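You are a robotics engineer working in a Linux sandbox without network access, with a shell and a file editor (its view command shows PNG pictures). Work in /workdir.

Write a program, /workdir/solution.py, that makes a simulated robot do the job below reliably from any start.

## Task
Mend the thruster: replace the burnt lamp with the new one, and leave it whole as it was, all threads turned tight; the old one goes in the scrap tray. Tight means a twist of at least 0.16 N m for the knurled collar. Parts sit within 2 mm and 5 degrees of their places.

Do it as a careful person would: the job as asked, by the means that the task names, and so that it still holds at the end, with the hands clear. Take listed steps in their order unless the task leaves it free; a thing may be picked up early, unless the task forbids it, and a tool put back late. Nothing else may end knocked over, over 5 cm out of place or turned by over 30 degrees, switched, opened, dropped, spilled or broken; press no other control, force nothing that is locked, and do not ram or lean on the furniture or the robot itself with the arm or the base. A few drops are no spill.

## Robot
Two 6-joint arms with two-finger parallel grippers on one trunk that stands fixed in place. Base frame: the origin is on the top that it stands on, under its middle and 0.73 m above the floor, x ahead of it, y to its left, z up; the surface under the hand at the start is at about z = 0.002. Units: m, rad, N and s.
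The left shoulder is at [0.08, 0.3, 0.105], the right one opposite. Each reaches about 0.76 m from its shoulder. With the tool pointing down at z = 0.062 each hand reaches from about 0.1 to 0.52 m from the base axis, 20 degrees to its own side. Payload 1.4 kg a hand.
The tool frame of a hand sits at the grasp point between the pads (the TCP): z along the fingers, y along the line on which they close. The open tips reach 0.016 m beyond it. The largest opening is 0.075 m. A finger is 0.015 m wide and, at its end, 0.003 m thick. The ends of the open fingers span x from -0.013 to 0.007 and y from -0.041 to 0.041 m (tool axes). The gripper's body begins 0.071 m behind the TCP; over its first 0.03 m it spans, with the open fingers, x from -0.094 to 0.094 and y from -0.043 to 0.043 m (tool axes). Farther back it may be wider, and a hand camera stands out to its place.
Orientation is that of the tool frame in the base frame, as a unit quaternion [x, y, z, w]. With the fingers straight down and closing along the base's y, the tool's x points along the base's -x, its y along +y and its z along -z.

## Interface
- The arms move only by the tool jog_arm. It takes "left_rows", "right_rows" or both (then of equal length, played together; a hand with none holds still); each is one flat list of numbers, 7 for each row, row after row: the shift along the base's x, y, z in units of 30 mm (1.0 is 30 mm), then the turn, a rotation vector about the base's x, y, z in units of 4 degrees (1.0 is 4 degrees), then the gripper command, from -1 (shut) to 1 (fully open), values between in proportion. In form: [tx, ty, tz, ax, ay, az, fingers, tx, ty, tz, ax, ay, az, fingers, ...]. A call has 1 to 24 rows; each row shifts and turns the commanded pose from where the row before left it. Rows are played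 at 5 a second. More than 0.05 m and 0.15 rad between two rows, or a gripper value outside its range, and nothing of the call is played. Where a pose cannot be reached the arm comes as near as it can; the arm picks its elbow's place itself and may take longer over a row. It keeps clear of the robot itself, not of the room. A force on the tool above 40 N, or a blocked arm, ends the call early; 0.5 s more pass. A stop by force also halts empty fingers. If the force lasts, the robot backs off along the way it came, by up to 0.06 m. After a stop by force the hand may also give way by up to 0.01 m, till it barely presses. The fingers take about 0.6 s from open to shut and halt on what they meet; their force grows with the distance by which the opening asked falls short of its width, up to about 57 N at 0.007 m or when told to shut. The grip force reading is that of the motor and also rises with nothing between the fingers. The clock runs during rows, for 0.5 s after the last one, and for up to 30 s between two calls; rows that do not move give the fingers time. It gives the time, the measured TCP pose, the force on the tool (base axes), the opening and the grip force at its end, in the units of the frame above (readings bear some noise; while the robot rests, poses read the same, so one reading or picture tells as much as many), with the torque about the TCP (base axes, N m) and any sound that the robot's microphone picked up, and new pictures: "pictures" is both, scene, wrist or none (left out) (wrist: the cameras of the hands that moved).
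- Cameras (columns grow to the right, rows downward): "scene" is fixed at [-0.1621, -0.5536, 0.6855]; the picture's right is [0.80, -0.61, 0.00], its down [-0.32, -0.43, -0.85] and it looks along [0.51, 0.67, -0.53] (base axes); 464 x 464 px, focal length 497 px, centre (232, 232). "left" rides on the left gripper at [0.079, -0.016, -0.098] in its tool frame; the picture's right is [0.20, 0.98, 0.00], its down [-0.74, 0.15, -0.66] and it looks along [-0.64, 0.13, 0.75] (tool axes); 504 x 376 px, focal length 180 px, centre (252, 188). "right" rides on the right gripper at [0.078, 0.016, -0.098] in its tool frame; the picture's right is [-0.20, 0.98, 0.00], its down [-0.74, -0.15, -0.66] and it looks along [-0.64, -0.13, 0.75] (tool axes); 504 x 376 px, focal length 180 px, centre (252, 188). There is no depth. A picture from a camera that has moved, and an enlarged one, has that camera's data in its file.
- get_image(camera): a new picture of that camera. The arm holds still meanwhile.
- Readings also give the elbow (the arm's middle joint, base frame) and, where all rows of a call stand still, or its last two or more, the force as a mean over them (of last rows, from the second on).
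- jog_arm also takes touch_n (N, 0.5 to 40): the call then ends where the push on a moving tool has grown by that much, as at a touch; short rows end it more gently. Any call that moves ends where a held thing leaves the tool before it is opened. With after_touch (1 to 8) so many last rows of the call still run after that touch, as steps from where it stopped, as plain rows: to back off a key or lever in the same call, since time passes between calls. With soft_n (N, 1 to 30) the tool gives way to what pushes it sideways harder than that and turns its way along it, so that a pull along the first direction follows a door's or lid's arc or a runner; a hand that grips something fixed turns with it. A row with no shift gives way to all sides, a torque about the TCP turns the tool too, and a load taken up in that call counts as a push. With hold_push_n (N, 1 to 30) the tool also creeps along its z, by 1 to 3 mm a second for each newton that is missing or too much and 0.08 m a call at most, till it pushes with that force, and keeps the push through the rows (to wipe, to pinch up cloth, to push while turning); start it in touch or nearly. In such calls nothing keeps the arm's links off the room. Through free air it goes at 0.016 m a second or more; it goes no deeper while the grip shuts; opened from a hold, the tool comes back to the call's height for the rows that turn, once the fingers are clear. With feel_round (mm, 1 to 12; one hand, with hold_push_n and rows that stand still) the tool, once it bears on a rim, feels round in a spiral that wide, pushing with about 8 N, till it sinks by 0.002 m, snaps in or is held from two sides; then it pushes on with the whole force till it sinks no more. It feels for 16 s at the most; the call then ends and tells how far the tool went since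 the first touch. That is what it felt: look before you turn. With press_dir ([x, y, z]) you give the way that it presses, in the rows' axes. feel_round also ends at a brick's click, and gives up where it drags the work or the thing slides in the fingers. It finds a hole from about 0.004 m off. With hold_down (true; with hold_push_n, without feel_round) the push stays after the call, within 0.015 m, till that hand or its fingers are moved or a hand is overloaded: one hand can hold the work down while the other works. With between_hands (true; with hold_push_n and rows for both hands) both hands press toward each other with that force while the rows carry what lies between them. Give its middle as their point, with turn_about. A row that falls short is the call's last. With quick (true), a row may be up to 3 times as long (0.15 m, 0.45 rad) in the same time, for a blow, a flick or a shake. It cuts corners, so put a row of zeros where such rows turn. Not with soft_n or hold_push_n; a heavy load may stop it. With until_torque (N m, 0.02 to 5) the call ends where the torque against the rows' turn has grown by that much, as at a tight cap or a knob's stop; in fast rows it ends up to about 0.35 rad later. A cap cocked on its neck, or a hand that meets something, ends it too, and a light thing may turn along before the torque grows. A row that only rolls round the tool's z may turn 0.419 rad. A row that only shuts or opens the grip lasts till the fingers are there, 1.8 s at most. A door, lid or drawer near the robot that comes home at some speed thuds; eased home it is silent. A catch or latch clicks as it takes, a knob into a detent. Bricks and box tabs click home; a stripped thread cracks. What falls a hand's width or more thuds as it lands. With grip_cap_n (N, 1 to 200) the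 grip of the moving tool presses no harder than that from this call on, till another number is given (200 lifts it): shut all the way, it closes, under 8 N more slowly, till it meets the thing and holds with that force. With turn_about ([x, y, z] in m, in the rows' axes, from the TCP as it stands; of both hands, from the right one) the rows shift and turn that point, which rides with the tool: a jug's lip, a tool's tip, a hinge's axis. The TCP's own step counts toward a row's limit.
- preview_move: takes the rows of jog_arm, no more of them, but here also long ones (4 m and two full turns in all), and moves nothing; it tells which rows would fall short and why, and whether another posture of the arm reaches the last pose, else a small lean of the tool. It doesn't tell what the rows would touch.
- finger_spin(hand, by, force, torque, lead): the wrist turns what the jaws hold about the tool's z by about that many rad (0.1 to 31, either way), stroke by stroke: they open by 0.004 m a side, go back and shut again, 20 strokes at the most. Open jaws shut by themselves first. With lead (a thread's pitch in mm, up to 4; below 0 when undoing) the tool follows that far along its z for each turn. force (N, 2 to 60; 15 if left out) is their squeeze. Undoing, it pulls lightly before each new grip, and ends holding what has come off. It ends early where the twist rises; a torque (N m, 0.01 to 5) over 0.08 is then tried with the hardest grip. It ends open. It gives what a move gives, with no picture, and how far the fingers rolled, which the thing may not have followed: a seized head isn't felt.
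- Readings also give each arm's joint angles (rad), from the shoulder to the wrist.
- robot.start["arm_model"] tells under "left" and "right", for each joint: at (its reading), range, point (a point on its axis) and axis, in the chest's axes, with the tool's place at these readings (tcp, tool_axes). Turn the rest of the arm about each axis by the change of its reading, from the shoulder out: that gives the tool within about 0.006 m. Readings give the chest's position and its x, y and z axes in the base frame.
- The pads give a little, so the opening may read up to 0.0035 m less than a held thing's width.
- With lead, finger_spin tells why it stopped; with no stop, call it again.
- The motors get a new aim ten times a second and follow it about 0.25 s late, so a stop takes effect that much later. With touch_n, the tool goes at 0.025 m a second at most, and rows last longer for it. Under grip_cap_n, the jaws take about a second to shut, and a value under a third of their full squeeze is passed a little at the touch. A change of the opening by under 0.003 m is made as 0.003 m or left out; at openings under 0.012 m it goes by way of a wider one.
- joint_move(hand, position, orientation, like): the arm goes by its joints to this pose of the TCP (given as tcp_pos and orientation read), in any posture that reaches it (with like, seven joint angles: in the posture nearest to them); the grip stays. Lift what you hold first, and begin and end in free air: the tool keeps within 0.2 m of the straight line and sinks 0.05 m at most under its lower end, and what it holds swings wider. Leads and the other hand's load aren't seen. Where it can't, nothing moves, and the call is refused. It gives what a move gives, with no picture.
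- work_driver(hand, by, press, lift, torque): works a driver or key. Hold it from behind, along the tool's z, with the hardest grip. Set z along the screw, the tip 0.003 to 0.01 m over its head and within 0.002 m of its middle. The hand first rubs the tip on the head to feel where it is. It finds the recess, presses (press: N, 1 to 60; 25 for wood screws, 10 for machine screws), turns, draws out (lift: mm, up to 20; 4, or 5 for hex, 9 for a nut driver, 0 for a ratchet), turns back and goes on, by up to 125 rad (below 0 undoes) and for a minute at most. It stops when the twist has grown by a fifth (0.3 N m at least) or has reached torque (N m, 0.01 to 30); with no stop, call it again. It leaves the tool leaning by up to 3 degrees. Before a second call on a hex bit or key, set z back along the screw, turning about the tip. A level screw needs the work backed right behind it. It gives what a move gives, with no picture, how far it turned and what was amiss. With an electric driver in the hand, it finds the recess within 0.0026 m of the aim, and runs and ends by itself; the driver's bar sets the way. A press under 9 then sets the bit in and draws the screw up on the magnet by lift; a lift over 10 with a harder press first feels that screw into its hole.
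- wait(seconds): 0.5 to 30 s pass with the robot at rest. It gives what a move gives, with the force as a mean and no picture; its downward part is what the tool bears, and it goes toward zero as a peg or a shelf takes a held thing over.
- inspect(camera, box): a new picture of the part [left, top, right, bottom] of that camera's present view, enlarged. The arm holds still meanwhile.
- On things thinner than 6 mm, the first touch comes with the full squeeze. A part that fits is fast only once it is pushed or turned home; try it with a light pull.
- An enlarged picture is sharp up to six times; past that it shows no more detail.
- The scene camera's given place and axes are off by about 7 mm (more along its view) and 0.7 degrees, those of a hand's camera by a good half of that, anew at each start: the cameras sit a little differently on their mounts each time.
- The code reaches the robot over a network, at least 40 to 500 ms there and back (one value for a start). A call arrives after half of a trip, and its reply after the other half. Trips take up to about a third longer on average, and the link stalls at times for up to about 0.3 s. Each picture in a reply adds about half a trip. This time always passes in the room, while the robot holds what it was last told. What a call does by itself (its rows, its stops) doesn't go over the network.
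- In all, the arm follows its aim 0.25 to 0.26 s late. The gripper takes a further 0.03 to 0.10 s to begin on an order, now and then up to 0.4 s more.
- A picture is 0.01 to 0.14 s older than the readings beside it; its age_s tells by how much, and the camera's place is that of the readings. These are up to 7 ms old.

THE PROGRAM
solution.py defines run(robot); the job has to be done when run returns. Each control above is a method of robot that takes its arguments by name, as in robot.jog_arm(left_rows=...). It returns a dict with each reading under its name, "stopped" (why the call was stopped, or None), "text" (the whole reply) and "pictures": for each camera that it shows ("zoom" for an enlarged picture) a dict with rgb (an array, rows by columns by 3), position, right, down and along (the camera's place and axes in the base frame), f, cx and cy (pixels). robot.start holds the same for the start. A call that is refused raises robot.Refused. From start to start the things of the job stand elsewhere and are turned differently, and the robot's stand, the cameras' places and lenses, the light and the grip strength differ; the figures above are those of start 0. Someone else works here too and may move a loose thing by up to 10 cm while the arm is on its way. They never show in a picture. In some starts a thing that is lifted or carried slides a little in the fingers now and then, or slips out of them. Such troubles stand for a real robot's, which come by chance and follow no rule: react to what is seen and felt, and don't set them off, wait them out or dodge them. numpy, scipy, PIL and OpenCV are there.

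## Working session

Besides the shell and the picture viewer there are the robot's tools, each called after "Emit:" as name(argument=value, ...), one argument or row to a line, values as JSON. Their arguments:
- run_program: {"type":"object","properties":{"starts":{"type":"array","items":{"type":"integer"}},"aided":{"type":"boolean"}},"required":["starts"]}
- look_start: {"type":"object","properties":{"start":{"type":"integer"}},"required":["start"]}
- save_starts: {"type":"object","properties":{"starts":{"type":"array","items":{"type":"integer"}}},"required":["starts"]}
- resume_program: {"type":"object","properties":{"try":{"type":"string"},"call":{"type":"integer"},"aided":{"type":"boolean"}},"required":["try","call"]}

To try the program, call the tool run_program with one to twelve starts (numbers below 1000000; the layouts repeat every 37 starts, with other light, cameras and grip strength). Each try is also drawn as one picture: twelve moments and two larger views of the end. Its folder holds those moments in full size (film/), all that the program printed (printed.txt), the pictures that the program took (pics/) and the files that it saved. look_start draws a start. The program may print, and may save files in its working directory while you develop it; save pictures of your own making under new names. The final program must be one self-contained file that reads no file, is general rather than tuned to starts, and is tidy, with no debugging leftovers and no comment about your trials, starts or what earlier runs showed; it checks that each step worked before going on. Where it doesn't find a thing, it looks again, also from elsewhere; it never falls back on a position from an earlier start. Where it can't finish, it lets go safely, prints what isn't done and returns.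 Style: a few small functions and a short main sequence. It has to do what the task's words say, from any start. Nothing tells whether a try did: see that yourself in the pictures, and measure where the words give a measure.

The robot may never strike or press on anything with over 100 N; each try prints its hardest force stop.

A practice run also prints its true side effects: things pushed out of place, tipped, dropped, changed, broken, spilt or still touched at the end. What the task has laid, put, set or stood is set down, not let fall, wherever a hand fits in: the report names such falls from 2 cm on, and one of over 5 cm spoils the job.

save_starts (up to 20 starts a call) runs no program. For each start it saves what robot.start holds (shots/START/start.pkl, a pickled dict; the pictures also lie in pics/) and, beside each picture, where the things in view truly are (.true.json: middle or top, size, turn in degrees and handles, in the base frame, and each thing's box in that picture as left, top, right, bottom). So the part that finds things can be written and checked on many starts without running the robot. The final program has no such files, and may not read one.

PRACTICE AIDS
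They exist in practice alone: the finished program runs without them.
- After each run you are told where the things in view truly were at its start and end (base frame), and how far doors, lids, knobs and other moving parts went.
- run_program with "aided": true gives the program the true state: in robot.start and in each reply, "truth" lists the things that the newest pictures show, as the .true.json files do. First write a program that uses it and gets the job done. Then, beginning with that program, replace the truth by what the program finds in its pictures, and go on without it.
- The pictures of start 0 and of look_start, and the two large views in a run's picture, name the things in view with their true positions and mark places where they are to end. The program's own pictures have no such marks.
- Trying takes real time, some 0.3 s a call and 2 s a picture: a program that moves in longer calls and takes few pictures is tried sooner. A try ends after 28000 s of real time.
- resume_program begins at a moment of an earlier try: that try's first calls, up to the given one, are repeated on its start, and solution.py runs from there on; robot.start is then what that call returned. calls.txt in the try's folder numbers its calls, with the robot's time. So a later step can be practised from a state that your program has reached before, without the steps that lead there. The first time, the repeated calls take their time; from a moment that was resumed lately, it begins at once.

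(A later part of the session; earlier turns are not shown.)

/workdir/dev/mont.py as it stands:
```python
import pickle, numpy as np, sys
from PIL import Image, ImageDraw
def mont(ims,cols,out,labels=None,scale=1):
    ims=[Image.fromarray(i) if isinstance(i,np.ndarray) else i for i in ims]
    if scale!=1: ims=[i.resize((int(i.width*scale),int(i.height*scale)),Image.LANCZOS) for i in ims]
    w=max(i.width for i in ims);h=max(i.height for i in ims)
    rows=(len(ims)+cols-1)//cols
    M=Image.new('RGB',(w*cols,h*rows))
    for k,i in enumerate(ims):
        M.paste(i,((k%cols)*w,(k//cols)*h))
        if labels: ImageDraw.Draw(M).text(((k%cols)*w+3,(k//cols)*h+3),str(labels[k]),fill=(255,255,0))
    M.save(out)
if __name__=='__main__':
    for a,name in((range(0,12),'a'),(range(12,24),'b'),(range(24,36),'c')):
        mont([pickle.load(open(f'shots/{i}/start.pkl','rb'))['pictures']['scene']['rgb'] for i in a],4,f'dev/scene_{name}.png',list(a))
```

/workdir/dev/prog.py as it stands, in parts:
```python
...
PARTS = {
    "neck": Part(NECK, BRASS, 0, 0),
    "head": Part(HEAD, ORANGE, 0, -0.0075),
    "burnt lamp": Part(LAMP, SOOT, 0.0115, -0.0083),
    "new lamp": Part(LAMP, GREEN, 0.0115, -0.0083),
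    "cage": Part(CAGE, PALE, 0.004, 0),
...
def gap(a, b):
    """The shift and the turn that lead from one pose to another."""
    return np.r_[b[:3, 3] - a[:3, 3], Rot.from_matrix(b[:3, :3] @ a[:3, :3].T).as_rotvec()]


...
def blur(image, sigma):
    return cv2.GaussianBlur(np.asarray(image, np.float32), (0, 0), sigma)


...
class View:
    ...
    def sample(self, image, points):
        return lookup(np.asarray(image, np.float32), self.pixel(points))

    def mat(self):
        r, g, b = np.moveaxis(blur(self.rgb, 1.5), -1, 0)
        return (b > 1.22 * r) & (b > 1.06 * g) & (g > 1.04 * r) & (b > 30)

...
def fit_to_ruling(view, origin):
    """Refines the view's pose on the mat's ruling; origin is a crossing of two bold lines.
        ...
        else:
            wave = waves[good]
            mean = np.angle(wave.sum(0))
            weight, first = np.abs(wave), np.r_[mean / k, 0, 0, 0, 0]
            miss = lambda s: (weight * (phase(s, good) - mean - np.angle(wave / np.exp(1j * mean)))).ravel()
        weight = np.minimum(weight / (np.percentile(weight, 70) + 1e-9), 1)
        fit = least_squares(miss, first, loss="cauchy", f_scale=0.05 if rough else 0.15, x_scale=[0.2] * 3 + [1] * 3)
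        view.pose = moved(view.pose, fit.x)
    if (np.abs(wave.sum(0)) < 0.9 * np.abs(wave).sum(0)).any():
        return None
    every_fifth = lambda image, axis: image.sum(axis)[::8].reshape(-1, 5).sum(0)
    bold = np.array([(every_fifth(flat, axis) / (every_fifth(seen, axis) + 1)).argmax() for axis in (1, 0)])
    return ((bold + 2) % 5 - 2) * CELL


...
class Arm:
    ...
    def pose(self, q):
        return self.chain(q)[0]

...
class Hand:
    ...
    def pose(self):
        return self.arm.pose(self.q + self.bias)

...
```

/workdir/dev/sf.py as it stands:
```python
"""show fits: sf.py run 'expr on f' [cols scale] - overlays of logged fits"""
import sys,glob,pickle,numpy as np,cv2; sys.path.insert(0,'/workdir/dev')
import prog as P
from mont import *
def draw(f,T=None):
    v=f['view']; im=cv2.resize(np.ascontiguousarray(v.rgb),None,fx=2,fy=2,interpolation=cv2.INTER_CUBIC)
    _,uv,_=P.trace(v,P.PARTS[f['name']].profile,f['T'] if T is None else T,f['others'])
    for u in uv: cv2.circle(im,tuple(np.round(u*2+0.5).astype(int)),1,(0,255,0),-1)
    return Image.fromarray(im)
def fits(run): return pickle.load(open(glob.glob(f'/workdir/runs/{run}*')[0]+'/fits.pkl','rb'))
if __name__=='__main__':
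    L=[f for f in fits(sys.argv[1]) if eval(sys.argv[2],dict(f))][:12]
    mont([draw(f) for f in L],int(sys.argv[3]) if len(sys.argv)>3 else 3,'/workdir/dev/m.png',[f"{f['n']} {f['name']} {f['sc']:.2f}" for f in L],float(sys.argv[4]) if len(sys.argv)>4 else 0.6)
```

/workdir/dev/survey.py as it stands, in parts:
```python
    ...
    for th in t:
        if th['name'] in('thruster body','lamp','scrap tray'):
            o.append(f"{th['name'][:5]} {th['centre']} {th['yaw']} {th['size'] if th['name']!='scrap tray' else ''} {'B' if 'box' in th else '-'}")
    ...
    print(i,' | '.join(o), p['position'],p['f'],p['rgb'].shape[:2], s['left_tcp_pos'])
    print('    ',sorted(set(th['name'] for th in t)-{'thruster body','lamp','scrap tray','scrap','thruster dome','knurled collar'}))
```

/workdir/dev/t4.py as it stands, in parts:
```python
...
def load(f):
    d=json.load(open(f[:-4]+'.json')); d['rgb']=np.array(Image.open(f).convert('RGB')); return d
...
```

```bash
cd /workdir && sed -n '/STEP 8/,$p' runs/024_start24/trace.txt | cut -c1-250 | sed 's/thruster body//; s/knurled collar//'; grep STEP runs/024_start24/trace.txt | cut -c1-200
```

```text
[451] STEP 8 screw the collar tight real 357s [0.314, 0.198, 0.058]y-104t0
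[451]    spin 0 at [401.5 320.5   2. ] room 45.0
[456]    look True [-4.7  8.7 -3.2] [-0.1 -0.1 -0.3] bias [ 0.8 -3.8  3.9 -3.6  0.9  0.9]
[457]    fit collar [401.7 320.4   2. ] d[ 0.2 -0.1  0. ]  sc0.77 
[460]    fit collar [401.6 320.4   2. ] d[-0.1 -0.   0. ]  sc0.81 
[463]    fit collar [401.6 320.4   2. ] d[0. 0. 0.]  sc0.85 
[465]   shut_on collar w0.0542 T-0.02 [0.314, 0.198, 0.058]y-104t0 [0.401, 0.323, 0.01]y-23t0
[467]    fit collar [399.3 320.1  32.3] d[-0.3  0.  -0.2] tilt[0.6 0. ] sc0.80 hold[ 0.4  0.3 19. ][-14.8   0.2]
[471]    look True [-1.  -7.8  4.8] [ 0.5 -0.2 -0.2] bias [ 2.5 -3.   2.3 -2.7  1.7  2.5]
[472]    fit collar [312.3 187.9 160.4] d[-0.  0.  0.] tilt[-0.1 -0.5] sc0.75 hold[ 0.4  0.3 18.9][-14.8   0.2]
[473]    fit neck [314.1 195.2 114. ] d[0. 0. 0.]  sc0.57 
[498]    steer 23 left 1.6 (-0.2,-0.4,10.4|0) (0.5,0.3,8.5|-1) (-0.6,-0.2,4.7|0) (0.6,-0.3,2.4|-1) (-0.2,-1.5,1.6|3) (0.4,-0.5,1.7|4) (0.3,-0.4,1.7|2) (0.4,-0.4,1.6|5) (0.4,-0.3,1.6|5) (0.3,-0.3,1.6|3) (0.4,-0.3,1.6|6) (0.4,-0.3,1.6|5)
[500]   let_go collar w0.0673 T0.04 [0.314, 0.198, 0.058]y-104t0 [0.314, 0.198, 0.12]y-107t0
[503]    fit collar [313.6 194.9 112.2] d[-0.4 -0.2  0.6] tilt[0.1 0.1] sc0.76 
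[506]   shut_on collar w0.0539 T-0.03 [0.314, 0.198, 0.058]y-104t0 [0.314, 0.198, 0.12]y-107t0
[508]   let_go collar w0.0667 T0.06 [0.314, 0.198, 0.058]y-104t0 [0.314, 0.198, 0.119]y132t0
[511]    fit collar [313.7 194.8 111.5] d[ 0.1 -0.2  0.2] tilt[0.1 0.1] sc0.72 
[514]   shut_on collar w0.0542 T0.02 [0.314, 0.198, 0.058]y-104t0 [0.314, 0.198, 0.119]y133t0
[516]   let_go collar w0.0673 T0.04 [0.314, 0.198, 0.058]y-104t0 [0.314, 0.198, 0.118]y13t0
[519]    fit collar [313.7 194.9 110.8] d[0.  0.1 0.3] tilt[0.1 0.1] sc0.74 
[522]   shut_on collar w0.0546 T0.05 [0.314, 0.198, 0.058]y-104t0 [0.314, 0.198, 0.118]y13t0
[524]   let_go collar w0.0676 T0.03 [0.314, 0.198, 0.058]y-104t0 [0.314, 0.198, 0.118]y-106t0
[527]    fit collar [313.6 194.8 110.2] d[-0.1 -0.   0.4] tilt[0.1 0.1] sc0.71 
[531]   shut_on collar w0.0539 T0.01 [0.314, 0.198, 0.058]y-104t0 [0.314, 0.198, 0.118]y-106t0
[533]   let_go collar w0.067 T0.04 [0.314, 0.198, 0.058]y-104t0 [0.314, 0.198, 0.117]y134t0
[536]    fit collar [313.6 194.8 109.5] d[ 0.1 -0.   0.3] tilt[0.1 0.1] sc0.74 
[539]   shut_on collar w0.0539 T0.0 [0.314, 0.198, 0.058]y-104t0 [0.314, 0.198, 0.117]y137t0
[541]   let_go collar w0.067 T-0.05 [0.314, 0.198, 0.058]y-104t0 [0.314, 0.198, 0.116]y18t0
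[544]    fit collar [313.6 194.9 108.9] d[-0.   0.1  0.6] tilt[0.1 0.1] sc0.74 
[550]   shut_on collar w0.0546 T-0.03 [0.314, 0.198, 0.058]y-104t0 [0.314, 0.198, 0.116]y18t0
[552]   let_go collar w0.0676 T0.01 [0.314, 0.198, 0.058]y-104t0 [0.314, 0.198, 0.116]y-101t0
[555]    fit collar [313.6 194.8 108.3] d[ 0.  -0.1  0.2] tilt[0.1 0.1] sc0.74 
[558]   shut_on collar w0.0542 T0.01 [0.314, 0.198, 0.058]y-104t0 [0.314, 0.198, 0.116]y-101t0
[560]   let_go collar w0.0673 T0.02 [0.314, 0.198, 0.058]y-104t0 [0.314, 0.198, 0.115]y140t0
[563]    fit collar [313.6 194.8 107.5] d[-0.   0.   0.5] tilt[0.1 0.1] sc0.74 
[567]   shut_on collar w0.0536 T0.0 [0.314, 0.198, 0.058]y-104t0 [0.314, 0.198, 0.115]y140t0
[596]    nip False idle 0.04 0.02 0.05 0.06 0.02 0.06 0.05 0.05 0.03 0.07 0.07 0.07 0.04 0.04 0.06 0.06 0.07 0.02 0.05 0.04 -0.02 0.07 0.04 0.06 0.07 0.06 0.03 0.01 0.0 0.05 [0.314, 0.198, 0.058]y-104t0 [0.314, 0.198, 0.114
[597]   let_go collar w0.0667 T0.05 [0.314, 0.198, 0.058]y-104t0 [0.314, 0.198, 0.114]y24t0
[600]    fit collar [313.6 194.9 107. ] d[0.  0.1 0.3] tilt[0.1 0.1] sc0.72 
[603]   shut_on collar w0.0536 T0.0 [0.314, 0.198, 0.058]y-104t0 [0.314, 0.198, 0.114]y25t0
[625]    nip True idle 0.04 -0.03 0.05 0.03 0.06 0.05 0.09 0.04 0.01 0.05 0.02 0.01 0.06 0.12 0.12 0.23 0.18 0.26 0.26 0.28 0.23 0.44 0.52 [0.31, 0.204, 0.058]y-114t0 [0.31, 0.204, 0.114]y-59t0
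[626]   let_go collar w0.0667 T0.52 [0.31, 0.204, 0.058]y-114t0 [0.31, 0.204, 0.114]y-59t0
[629] END real 523s elbow 0.343 corner [588. 528.] [0.31, 0.204, 0.058]y-114t0 lamp[0.31, 0.204, 0.115]y-143t0 thruster dome[0.31, 0.204, 0.132]y-107t0 [0.31, 0.204, 0.114]y-59t0 burnt lamp[0.302, 0.386, 0.016]y-65t0 scrap 
[0] STEP 0 find the thruster, the new lamp and the scrap tray real 0s thruster body[0.314, 0.198, 0.058]y-105t0
[47] STEP 1 take the collar off real 42s thruster body[0.314, 0.198, 0.058]y-105t0
[176] STEP 2 take the dome off real 184s thruster body[0.314, 0.198, 0.058]y-104t0
[219] STEP 3 take the cage off real 217s thruster body[0.314, 0.198, 0.058]y-104t0
[262] STEP 4 put the burnt lamp in the scrap tray real 244s thruster body[0.314, 0.198, 0.058]y-104t0
[304] STEP 5 put the new lamp in real 269s thruster body[0.314, 0.198, 0.058]y-104t0
[358] STEP 6 put the cage back real 298s thruster body[0.314, 0.198, 0.058]y-104t0
[402] STEP 7 put the dome back real 323s thruster body[0.314, 0.198, 0.058]y-104t0
[451] STEP 8 screw the collar tight real 357s thruster body[0.314, 0.198, 0.058]y-104t0
```

```bash
cd /workdir && cat > dev/sf2.py <<'E'
"""sf2.py prefix 'expr' cols scale: over all runs with the prefix"""
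import sys; sys.path.insert(0,'/workdir/dev')
from sf import *
L=[]
for pre in sys.argv[1].split(','):
  for d in sorted(glob.glob(f'/workdir/runs/{pre}*')):
    L+=[(d.split('start')[-1],draw(f),f['n'],f['name'],f['sc']) for f in pickle.load(open(d+'/fits.pkl','rb')) if eval(sys.argv[2],dict(f))]
print(len(L)); L=L[:12]
mont([l[1] for l in L],int(sys.argv[3]),'/workdir/dev/m.png',[f"s{l[0]} {l[2]} {l[3]} {l[4]:.2f}" for l in L],float(sys.argv[4]))
E
python3 dev/sf2.py 024 '0.35<sc<0.5' 4 0.48
```

```text
9
```

View /workdir/dev/m.png

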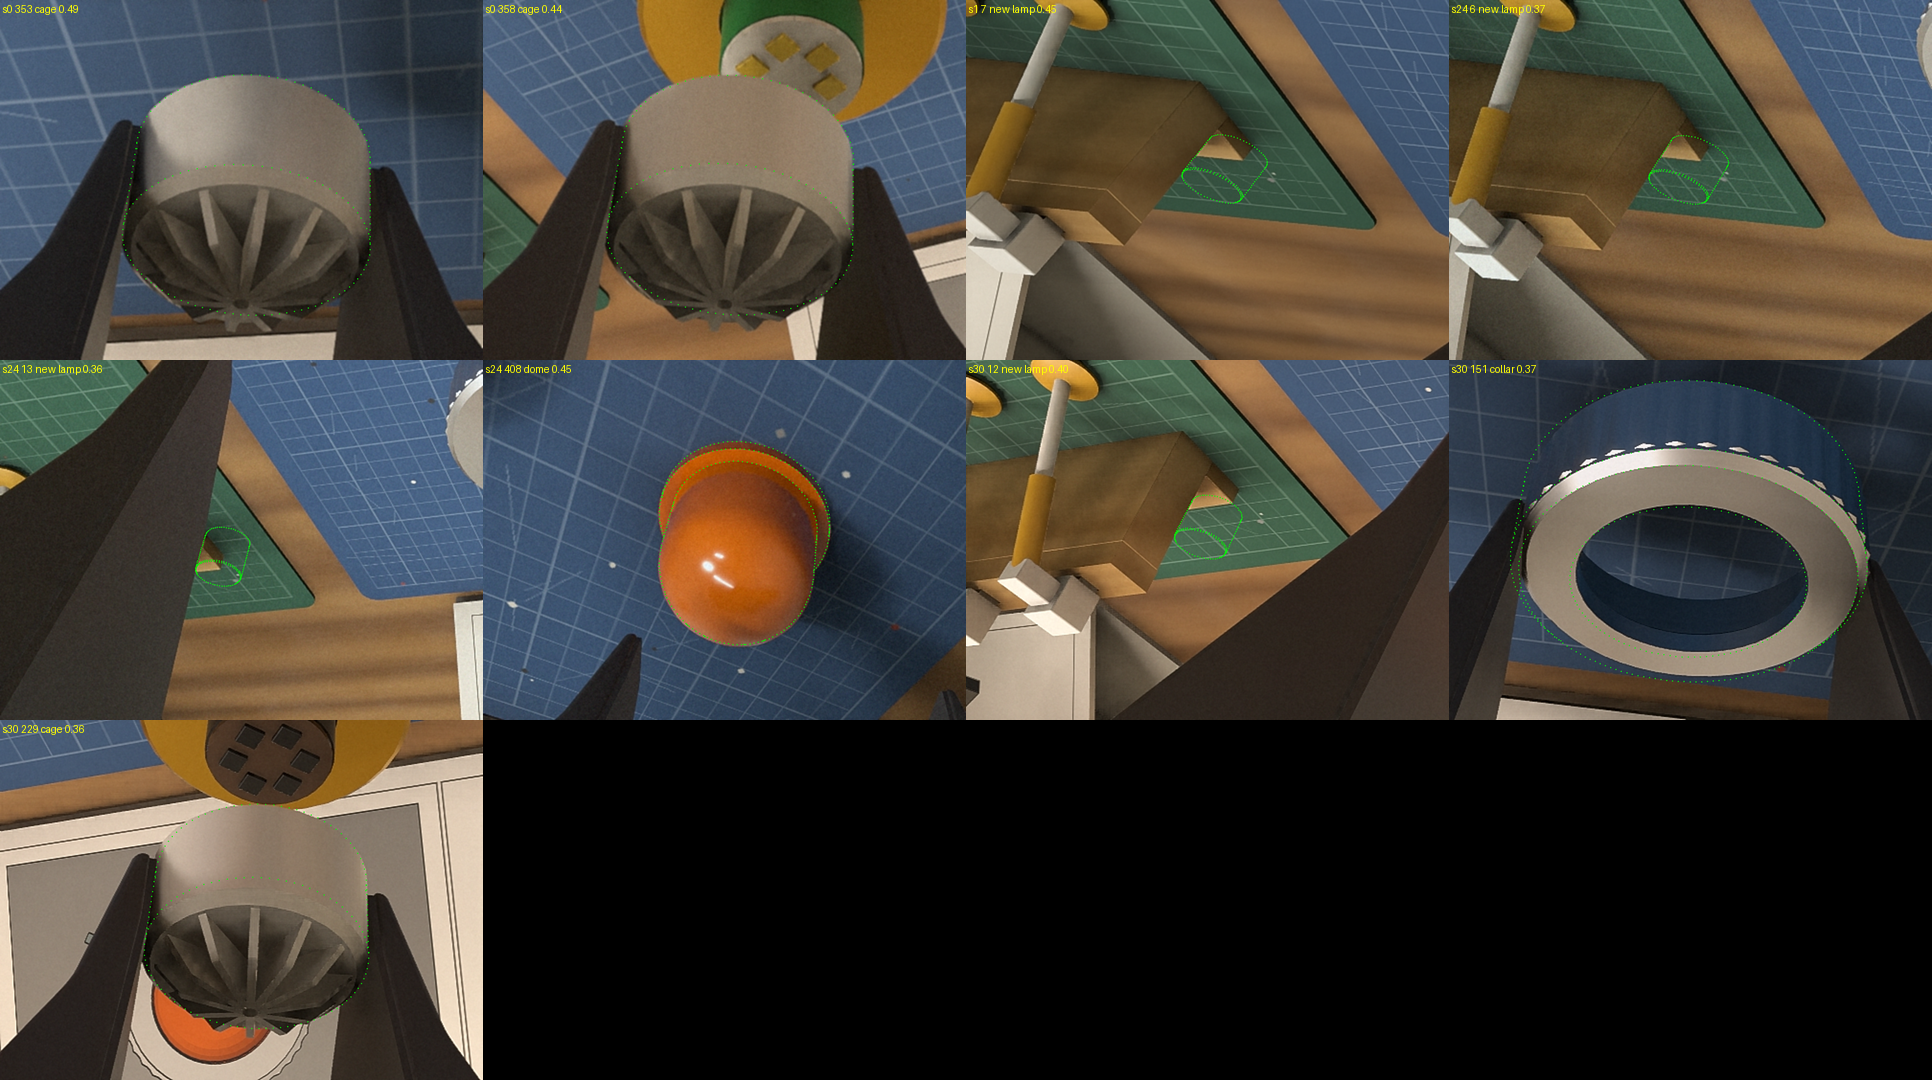

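```bash
cd /workdir && cat > dev/col.py <<'E'
import sys; sys.path.insert(0,'/workdir/dev')
from sf import *
np.set_printoptions(precision=2,suppress=True,linewidth=200)
res={}
for pre in sys.argv[1].split(','):
  for d in sorted(glob.glob(f'/workdir/runs/{pre}*')):
    for f in pickle.load(open(d+'/fits.pkl','rb')):
        if f['sc']<0.5 or f['held']==f['name']: continue
        v=f['view']
        if v.mat().mean()<0.05: continue
        logs=np.log(P.blur(v.rgb,2)+8); r,g,b=np.moveaxis(logs-np.median(logs[v.mat()],axis=0),-1,0); c=np.dstack([r-g,b-g,(r+g+b)/3]).astype(np.float32)
        pr=P.PARTS[f['name']].profile; R,H=pr.max(0); T=f['T']; e=v.pose[:3,3]-T[:3,3]; a0=np.arctan2(e[1],e[0])
        a=a0+np.linspace(-0.8,0.8,9); aa=np.linspace(0,6.2,12)
        rt={'neck':0.016,'collar':0.022,'cage':0.008}.get(f['name'],0.005)
        zs={'neck':-0.004,'dome':0.012,'head':0.02}.get(f['name'],H*0.72); Rs=0.018 if f['name'] in('dome','head') else R
        side=T[:3,3]+np.c_[Rs*np.cos(a),Rs*np.sin(a),zs+0*a]; top=T[:3,3]+np.c_[rt*np.cos(aa),rt*np.sin(aa),H+0*aa]
        res.setdefault(f['name'],[]).append((np.median(v.sample(c,side[None])[0],0),np.mean(v.sample(c,top[None])[0],0)))
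for n,l in res.items():
    l=np.array(l)
    for k,w in enumerate(('side','top')): print(n,w,len(l),*np.percentile(l[:,k],[3,50,97],axis=0).T)
E
python3 dev/col.py 022,023,024; sed -n '/STEP 7/,/STEP 8/p' runs/024_start24/trace.txt | head -8 | cut -c1-150
cat > dev/sl.py <<'E'
import sys; sys.path.insert(0,'/workdir/dev')
from sf import *
L=[]
for pre in sys.argv[1].split(','):
  for d in sorted(glob.glob(f'/workdir/runs/{pre}*')):
    L+=[(d.split('start')[-1],Image.fromarray(f['view'].rgb),f['n']) for f in pickle.load(open(d+'/looks.pkl','rb')) if eval(sys.argv[2],dict(f))]
print(len(L)); L=L[:12]
mont([l[1] for l in L],int(sys.argv[3]),'/workdir/dev/m.png',[f"s{l[0]} {l[2]}" for l in L],float(sys.argv[4]))
E
python3 dev/sl.py 024 'not view.sure or n==407' 3 1
```

```text
head side 6 [0.82 0.85 0.88] [-0.95 -0.85 -0.71] [-0.44 -0.36 -0.24]
head top 6 [0.55 0.61 0.72] [-0.91 -0.79 -0.77] [0.31 0.42 0.47]
new lamp side 16 [-0.67 -0.55 -0.32] [-0.93 -0.76 -0.63] [-1.   -0.76 -0.43]
new lamp top 16 [0.27 0.36 0.39] [-0.95 -0.81 -0.59] [0.2  0.49 0.73]
collar side 102 [-0.11  0.21  0.36] [-0.21 -0.05  0.04] [-0.19 -0.06  0.21]
collar top 102 [0.29 0.59 0.7 ] [-0.97 -0.81 -0.35] [-0.34  0.06  0.78]
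dome side 28 [0.87 0.93 0.97] [-1.09 -0.78 -0.65] [-0.46 -0.25  0.01]
dome top 28 [0.6  0.81 0.87] [-1.17 -0.97 -0.66] [-0.38 -0.14  0.16]
cage side 32 [0.24 0.29 0.38] [-0.42 -0.33 -0.26] [0.02 0.2  0.63]
cage top 32 [0.26 0.3  0.33] [-0.42 -0.37 -0.29] [-0.38  0.11  0.48]
burnt lamp side 14 [0.42 0.48 0.53] [-0.61 -0.59 -0.5 ] [-1.38 -1.22 -0.92]
burnt lamp top 14 [0.33 0.37 0.4 ] [-0.44 -0.42 -0.39] [-1.12 -0.98 -0.68]
neck side 16 [0.56 0.61 0.63] [-1.2  -1.14 -1.07] [-0.6  -0.5  -0.43]
neck top 16 [0.3  0.48 0.96] [-1.39 -1.15 -0.78] [-0.46 -0.23  0.16]
[402] STEP 7 put the dome back real 323s thruster body[0.314, 0.198, 0.058]y-104t0
[402]    spin 0 at [420.5 409.8   2. ] room 55.3
[407]    look True [-8.9 10.9 -5.3] [-0.4  0.1 -0.3] bias [ 0.1 -3.9  4.6 -4.1  0.5  0.3]
[408]    fit dome [422.  410.2   2. ] d[1.5 0.4 0. ]  sc0.45 
[411]    fit dome [420.6 409.9   2. ] d[-1.4 -0.3  0. ]  sc0.87 
[414]    fit dome [420.6 410.    2. ] d[-0.   0.1  0. ]  sc0.81 
[417]   shut_on dome w0.0397 T-0.02 thruster dome[0.42, 0.413, 0.02]y-56t0
[419]    fit dome [419.8 409.4  33.8] d[0.1 0.3 0.6] tilt[0.7 0.6] sc0.76 hold[ 0.7  0.5 20.3][-15.2   0.3]
5
```

View /workdir/dev/m.png

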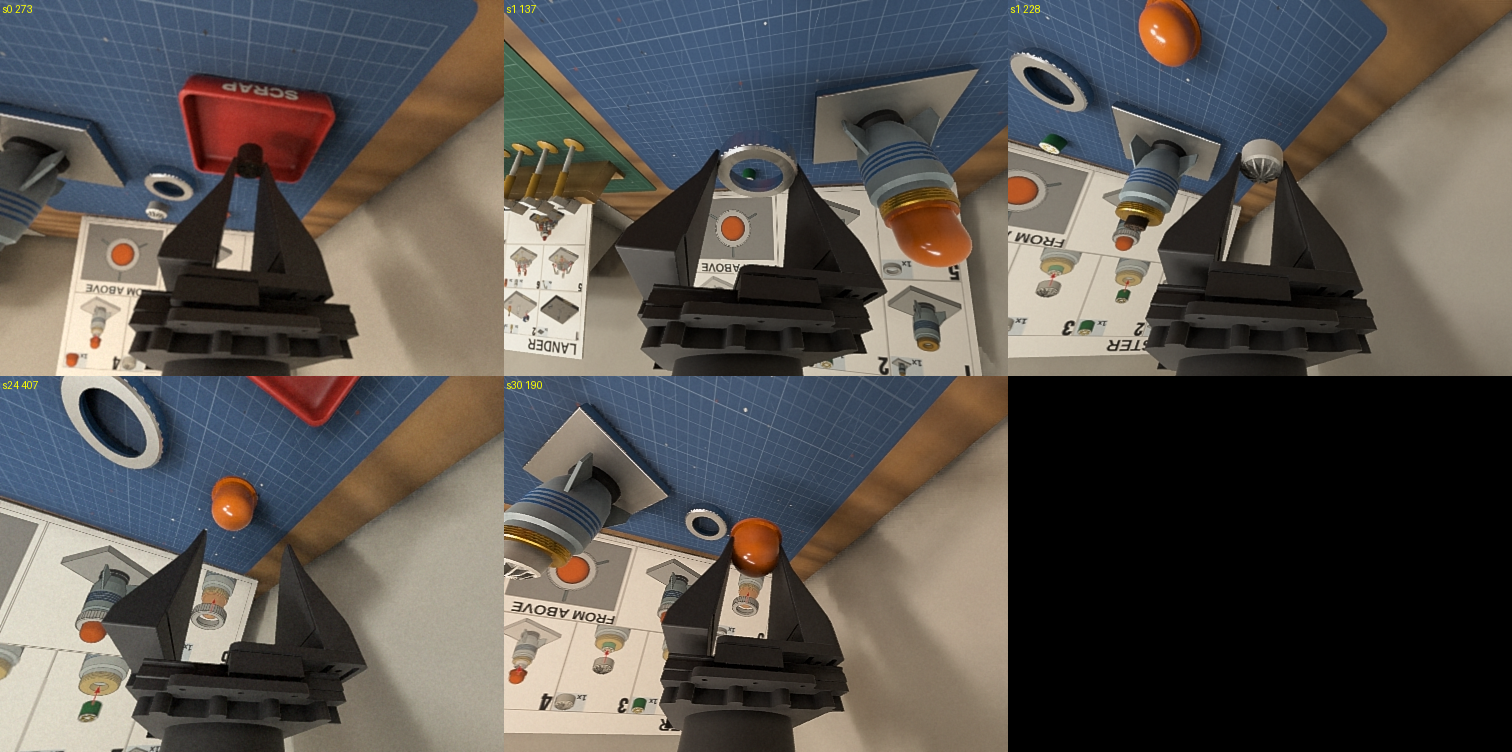

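```bash
cd /workdir && cat > dev/t14.py <<'E'
import sys,copy; sys.path.insert(0,'/workdir/dev')
from sf import *
np.set_printoptions(precision=2,suppress=True,linewidth=200)
for d in sorted(glob.glob(f'/workdir/runs/024*')):
    for f in pickle.load(open(d+'/looks.pkl','rb')):
        v=f['view']
        if v.sure and not (f['n']==407 and d.endswith('24')): continue
        p0=v.pose.copy(); print(d[-8:],f['n'])
        for i in range(3):
            off=P.fit_to_ruling(v,f['origin']); g=P.gap(p0,v.pose); print('  ',off,g[:3]*1e3,np.degrees(g[3:]))
E
python3 dev/t14.py
```

```text
4_start0 273
   None [-1.63 -1.17 -0.62] [ 0.05 -0.01  0.06]
   None [-1.6  -1.18 -0.65] [ 0.05 -0.01  0.06]
   None [-1.6  -1.18 -0.64] [ 0.05 -0.01  0.06]
4_start1 137
   None [ 0.71 -2.54  0.38] [0.08 0.62 0.24]
   None [ 0.79 -2.59  0.36] [0.08 0.63 0.24]
   None [ 0.8  -2.59  0.36] [0.08 0.63 0.25]
4_start1 228
   None [-0.45 -0.41  2.78] [-0.09 -0.03 -0.21]
   None [-0.46 -0.4   2.76] [-0.09 -0.04 -0.22]
   None [-0.46 -0.4   2.76] [-0.09 -0.04 -0.22]
_start24 407
   [0. 0.] [ 0.01  0.22 -0.07] [-0.03 -0.01 -0.04]
   [0. 0.] [ 0.02  0.22 -0.09] [-0.03 -0.01 -0.04]
   [0. 0.] [ 0.03  0.2  -0.09] [-0.03 -0.01 -0.03]
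_start30 190
   None [-1.64 -0.86  0.83] [-0.52 -0.4  -0.04]
   None [-1.5  -0.74  0.78] [-0.54 -0.39 -0.06]
   None [-1.58 -0.79  0.8 ] [-0.53 -0.39 -0.05]
```

```bash
cd /workdir && ls runs/024_start24/pics | sed -n 1,8p; cat runs/024_start24/pics/$(ls runs/024_start24/pics | grep json | sed -n 8p); cat > dev/t15.py <<'E'
import json,glob,numpy as np
for d in sorted(glob.glob('runs/024*')):
    fs=sorted(glob.glob(d+'/pics/*.json')); last=None; ds=[]
    for f in fs:
        j=json.load(open(f)); n=int(f.split('/')[-1][:3])
        if 'position' not in j: continue
        if last and 'zoom' in f and 'left' in last[0] and n-last[2]<=1: ds.append((round(float(np.linalg.norm(np.subtract(j['position'],last[1]))*1e3),1),n))
        last=(f,j['position'],n)
    print(d,len(ds),sorted(ds)[-6:])
E
python3 dev/t15.py
cat > dev/t14.py <<'E'
import sys,copy; sys.path.insert(0,'/workdir/dev')
from sf import *
import inspect
np.set_printoptions(precision=2,suppress=True,linewidth=200)
src=inspect.getsource(P.fit_to_ruling).replace("    if (np.abs(wave.sum(0)) <","    view.coh=(np.abs(wave.sum(0))/np.abs(wave).sum(0)).min(); view.n=good.sum(); view.waves=waves; view.flat=flat\n    if (np.abs(wave.sum(0)) <")
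exec(src,P.__dict__); C=[]; ims=[]
for d in sorted(glob.glob(f'/workdir/runs/024*')):
    for f in pickle.load(open(d+'/looks.pkl','rb')):
        v=f['view']; P.fit_to_ruling(v,f['origin']); C.append((round(float(v.coh),3),int(v.n),d[-2:],f['n']))
        if not v.sure:
            w=v.waves; h=lambda k: cv2.resize(cv2.cvtColor(np.dstack([(np.angle(w[...,k])/np.pi*90+90),0*w.real[...,0]+255,np.clip(abs(w[...,k])/np.percentile(abs(w[...,k]),98),0,1)*255]).astype(np.uint8),cv2.COLOR_HSV2RGB),(480,480),interpolation=0)
            ims+=[Image.fromarray(np.clip(v.flat*600+100,0,255).astype(np.uint8)).convert('RGB'),Image.fromarray(h(0)),Image.fromarray(h(1))]
print(sorted(C)[:25],np.percentile([c[0] for c in C],[25,50,75]))
mont(ims,6,'dev/m.png',None,0.66)
E
python3 dev/t14.py
```

```text
000_left.json
000_left.png
000_right.json
000_right.png
000_scene.json
000_scene.png
005_left.json
005_left.png
{"position": [0.1568, 0.2741, 0.2807], "right": [-0.1104, 0.9929, -0.0428], "down": [0.5953, 0.1005, 0.7972], "along": [0.7959, 0.0625, -0.6022], "f": 1069.3, "cx": 1494.2, "cy": 1114.7, "age_s": 0.043}runs/024_start0 60 [(0.1, 491), (0.1, 551), (0.1, 559), (0.2, 100), (0.2, 234), (0.6, 123)]
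runs/024_start1 29 [(0.1, 196), (0.1, 233), (0.1, 243), (0.2, 33), (0.3, 295), (0.4, 183)]
runs/024_start24 62 [(0.1, 657), (0.2, 378), (0.3, 271), (0.8, 35), (0.9, 173), (1.8, 457)]
runs/024_start30 31 [(0.1, 209), (0.1, 248), (0.1, 251), (0.1, 277), (0.1, 300), (0.1, 333)]
[(0.881, 404, 't1', 228), (0.882, 523, 't1', 137), (0.886, 420, '30', 190), (0.893, 413, 't0', 273), (0.932, 445, 't0', 284), (0.933, 383, '24', 248), (0.935, 374, 't0', 442), (0.941, 311, 't1', 230), (0.945, 507, 't1', 150), (0.947, 318, '24', 363), (0.948, 417, 't0', 439), (0.949, 424, 't0', 144), (0.951, 359, '24', 309), (0.954, 232, 't0', 296), (0.954, 394, 't1', 139), (0.955, 210, '30', 236), (0.955, 294, '30', 150), (0.956, 321, '24', 315), (0.957, 496, 't0', 271), (0.959, 337, '24', 312), (0.961, 227, '24', 366), (0.962, 259, 't0', 293), (0.964, 303, '24', 261), (0.966, 361, 't1', 242), (0.968, 278, 't0', 290)] [0.98 0.98 0.99]
```

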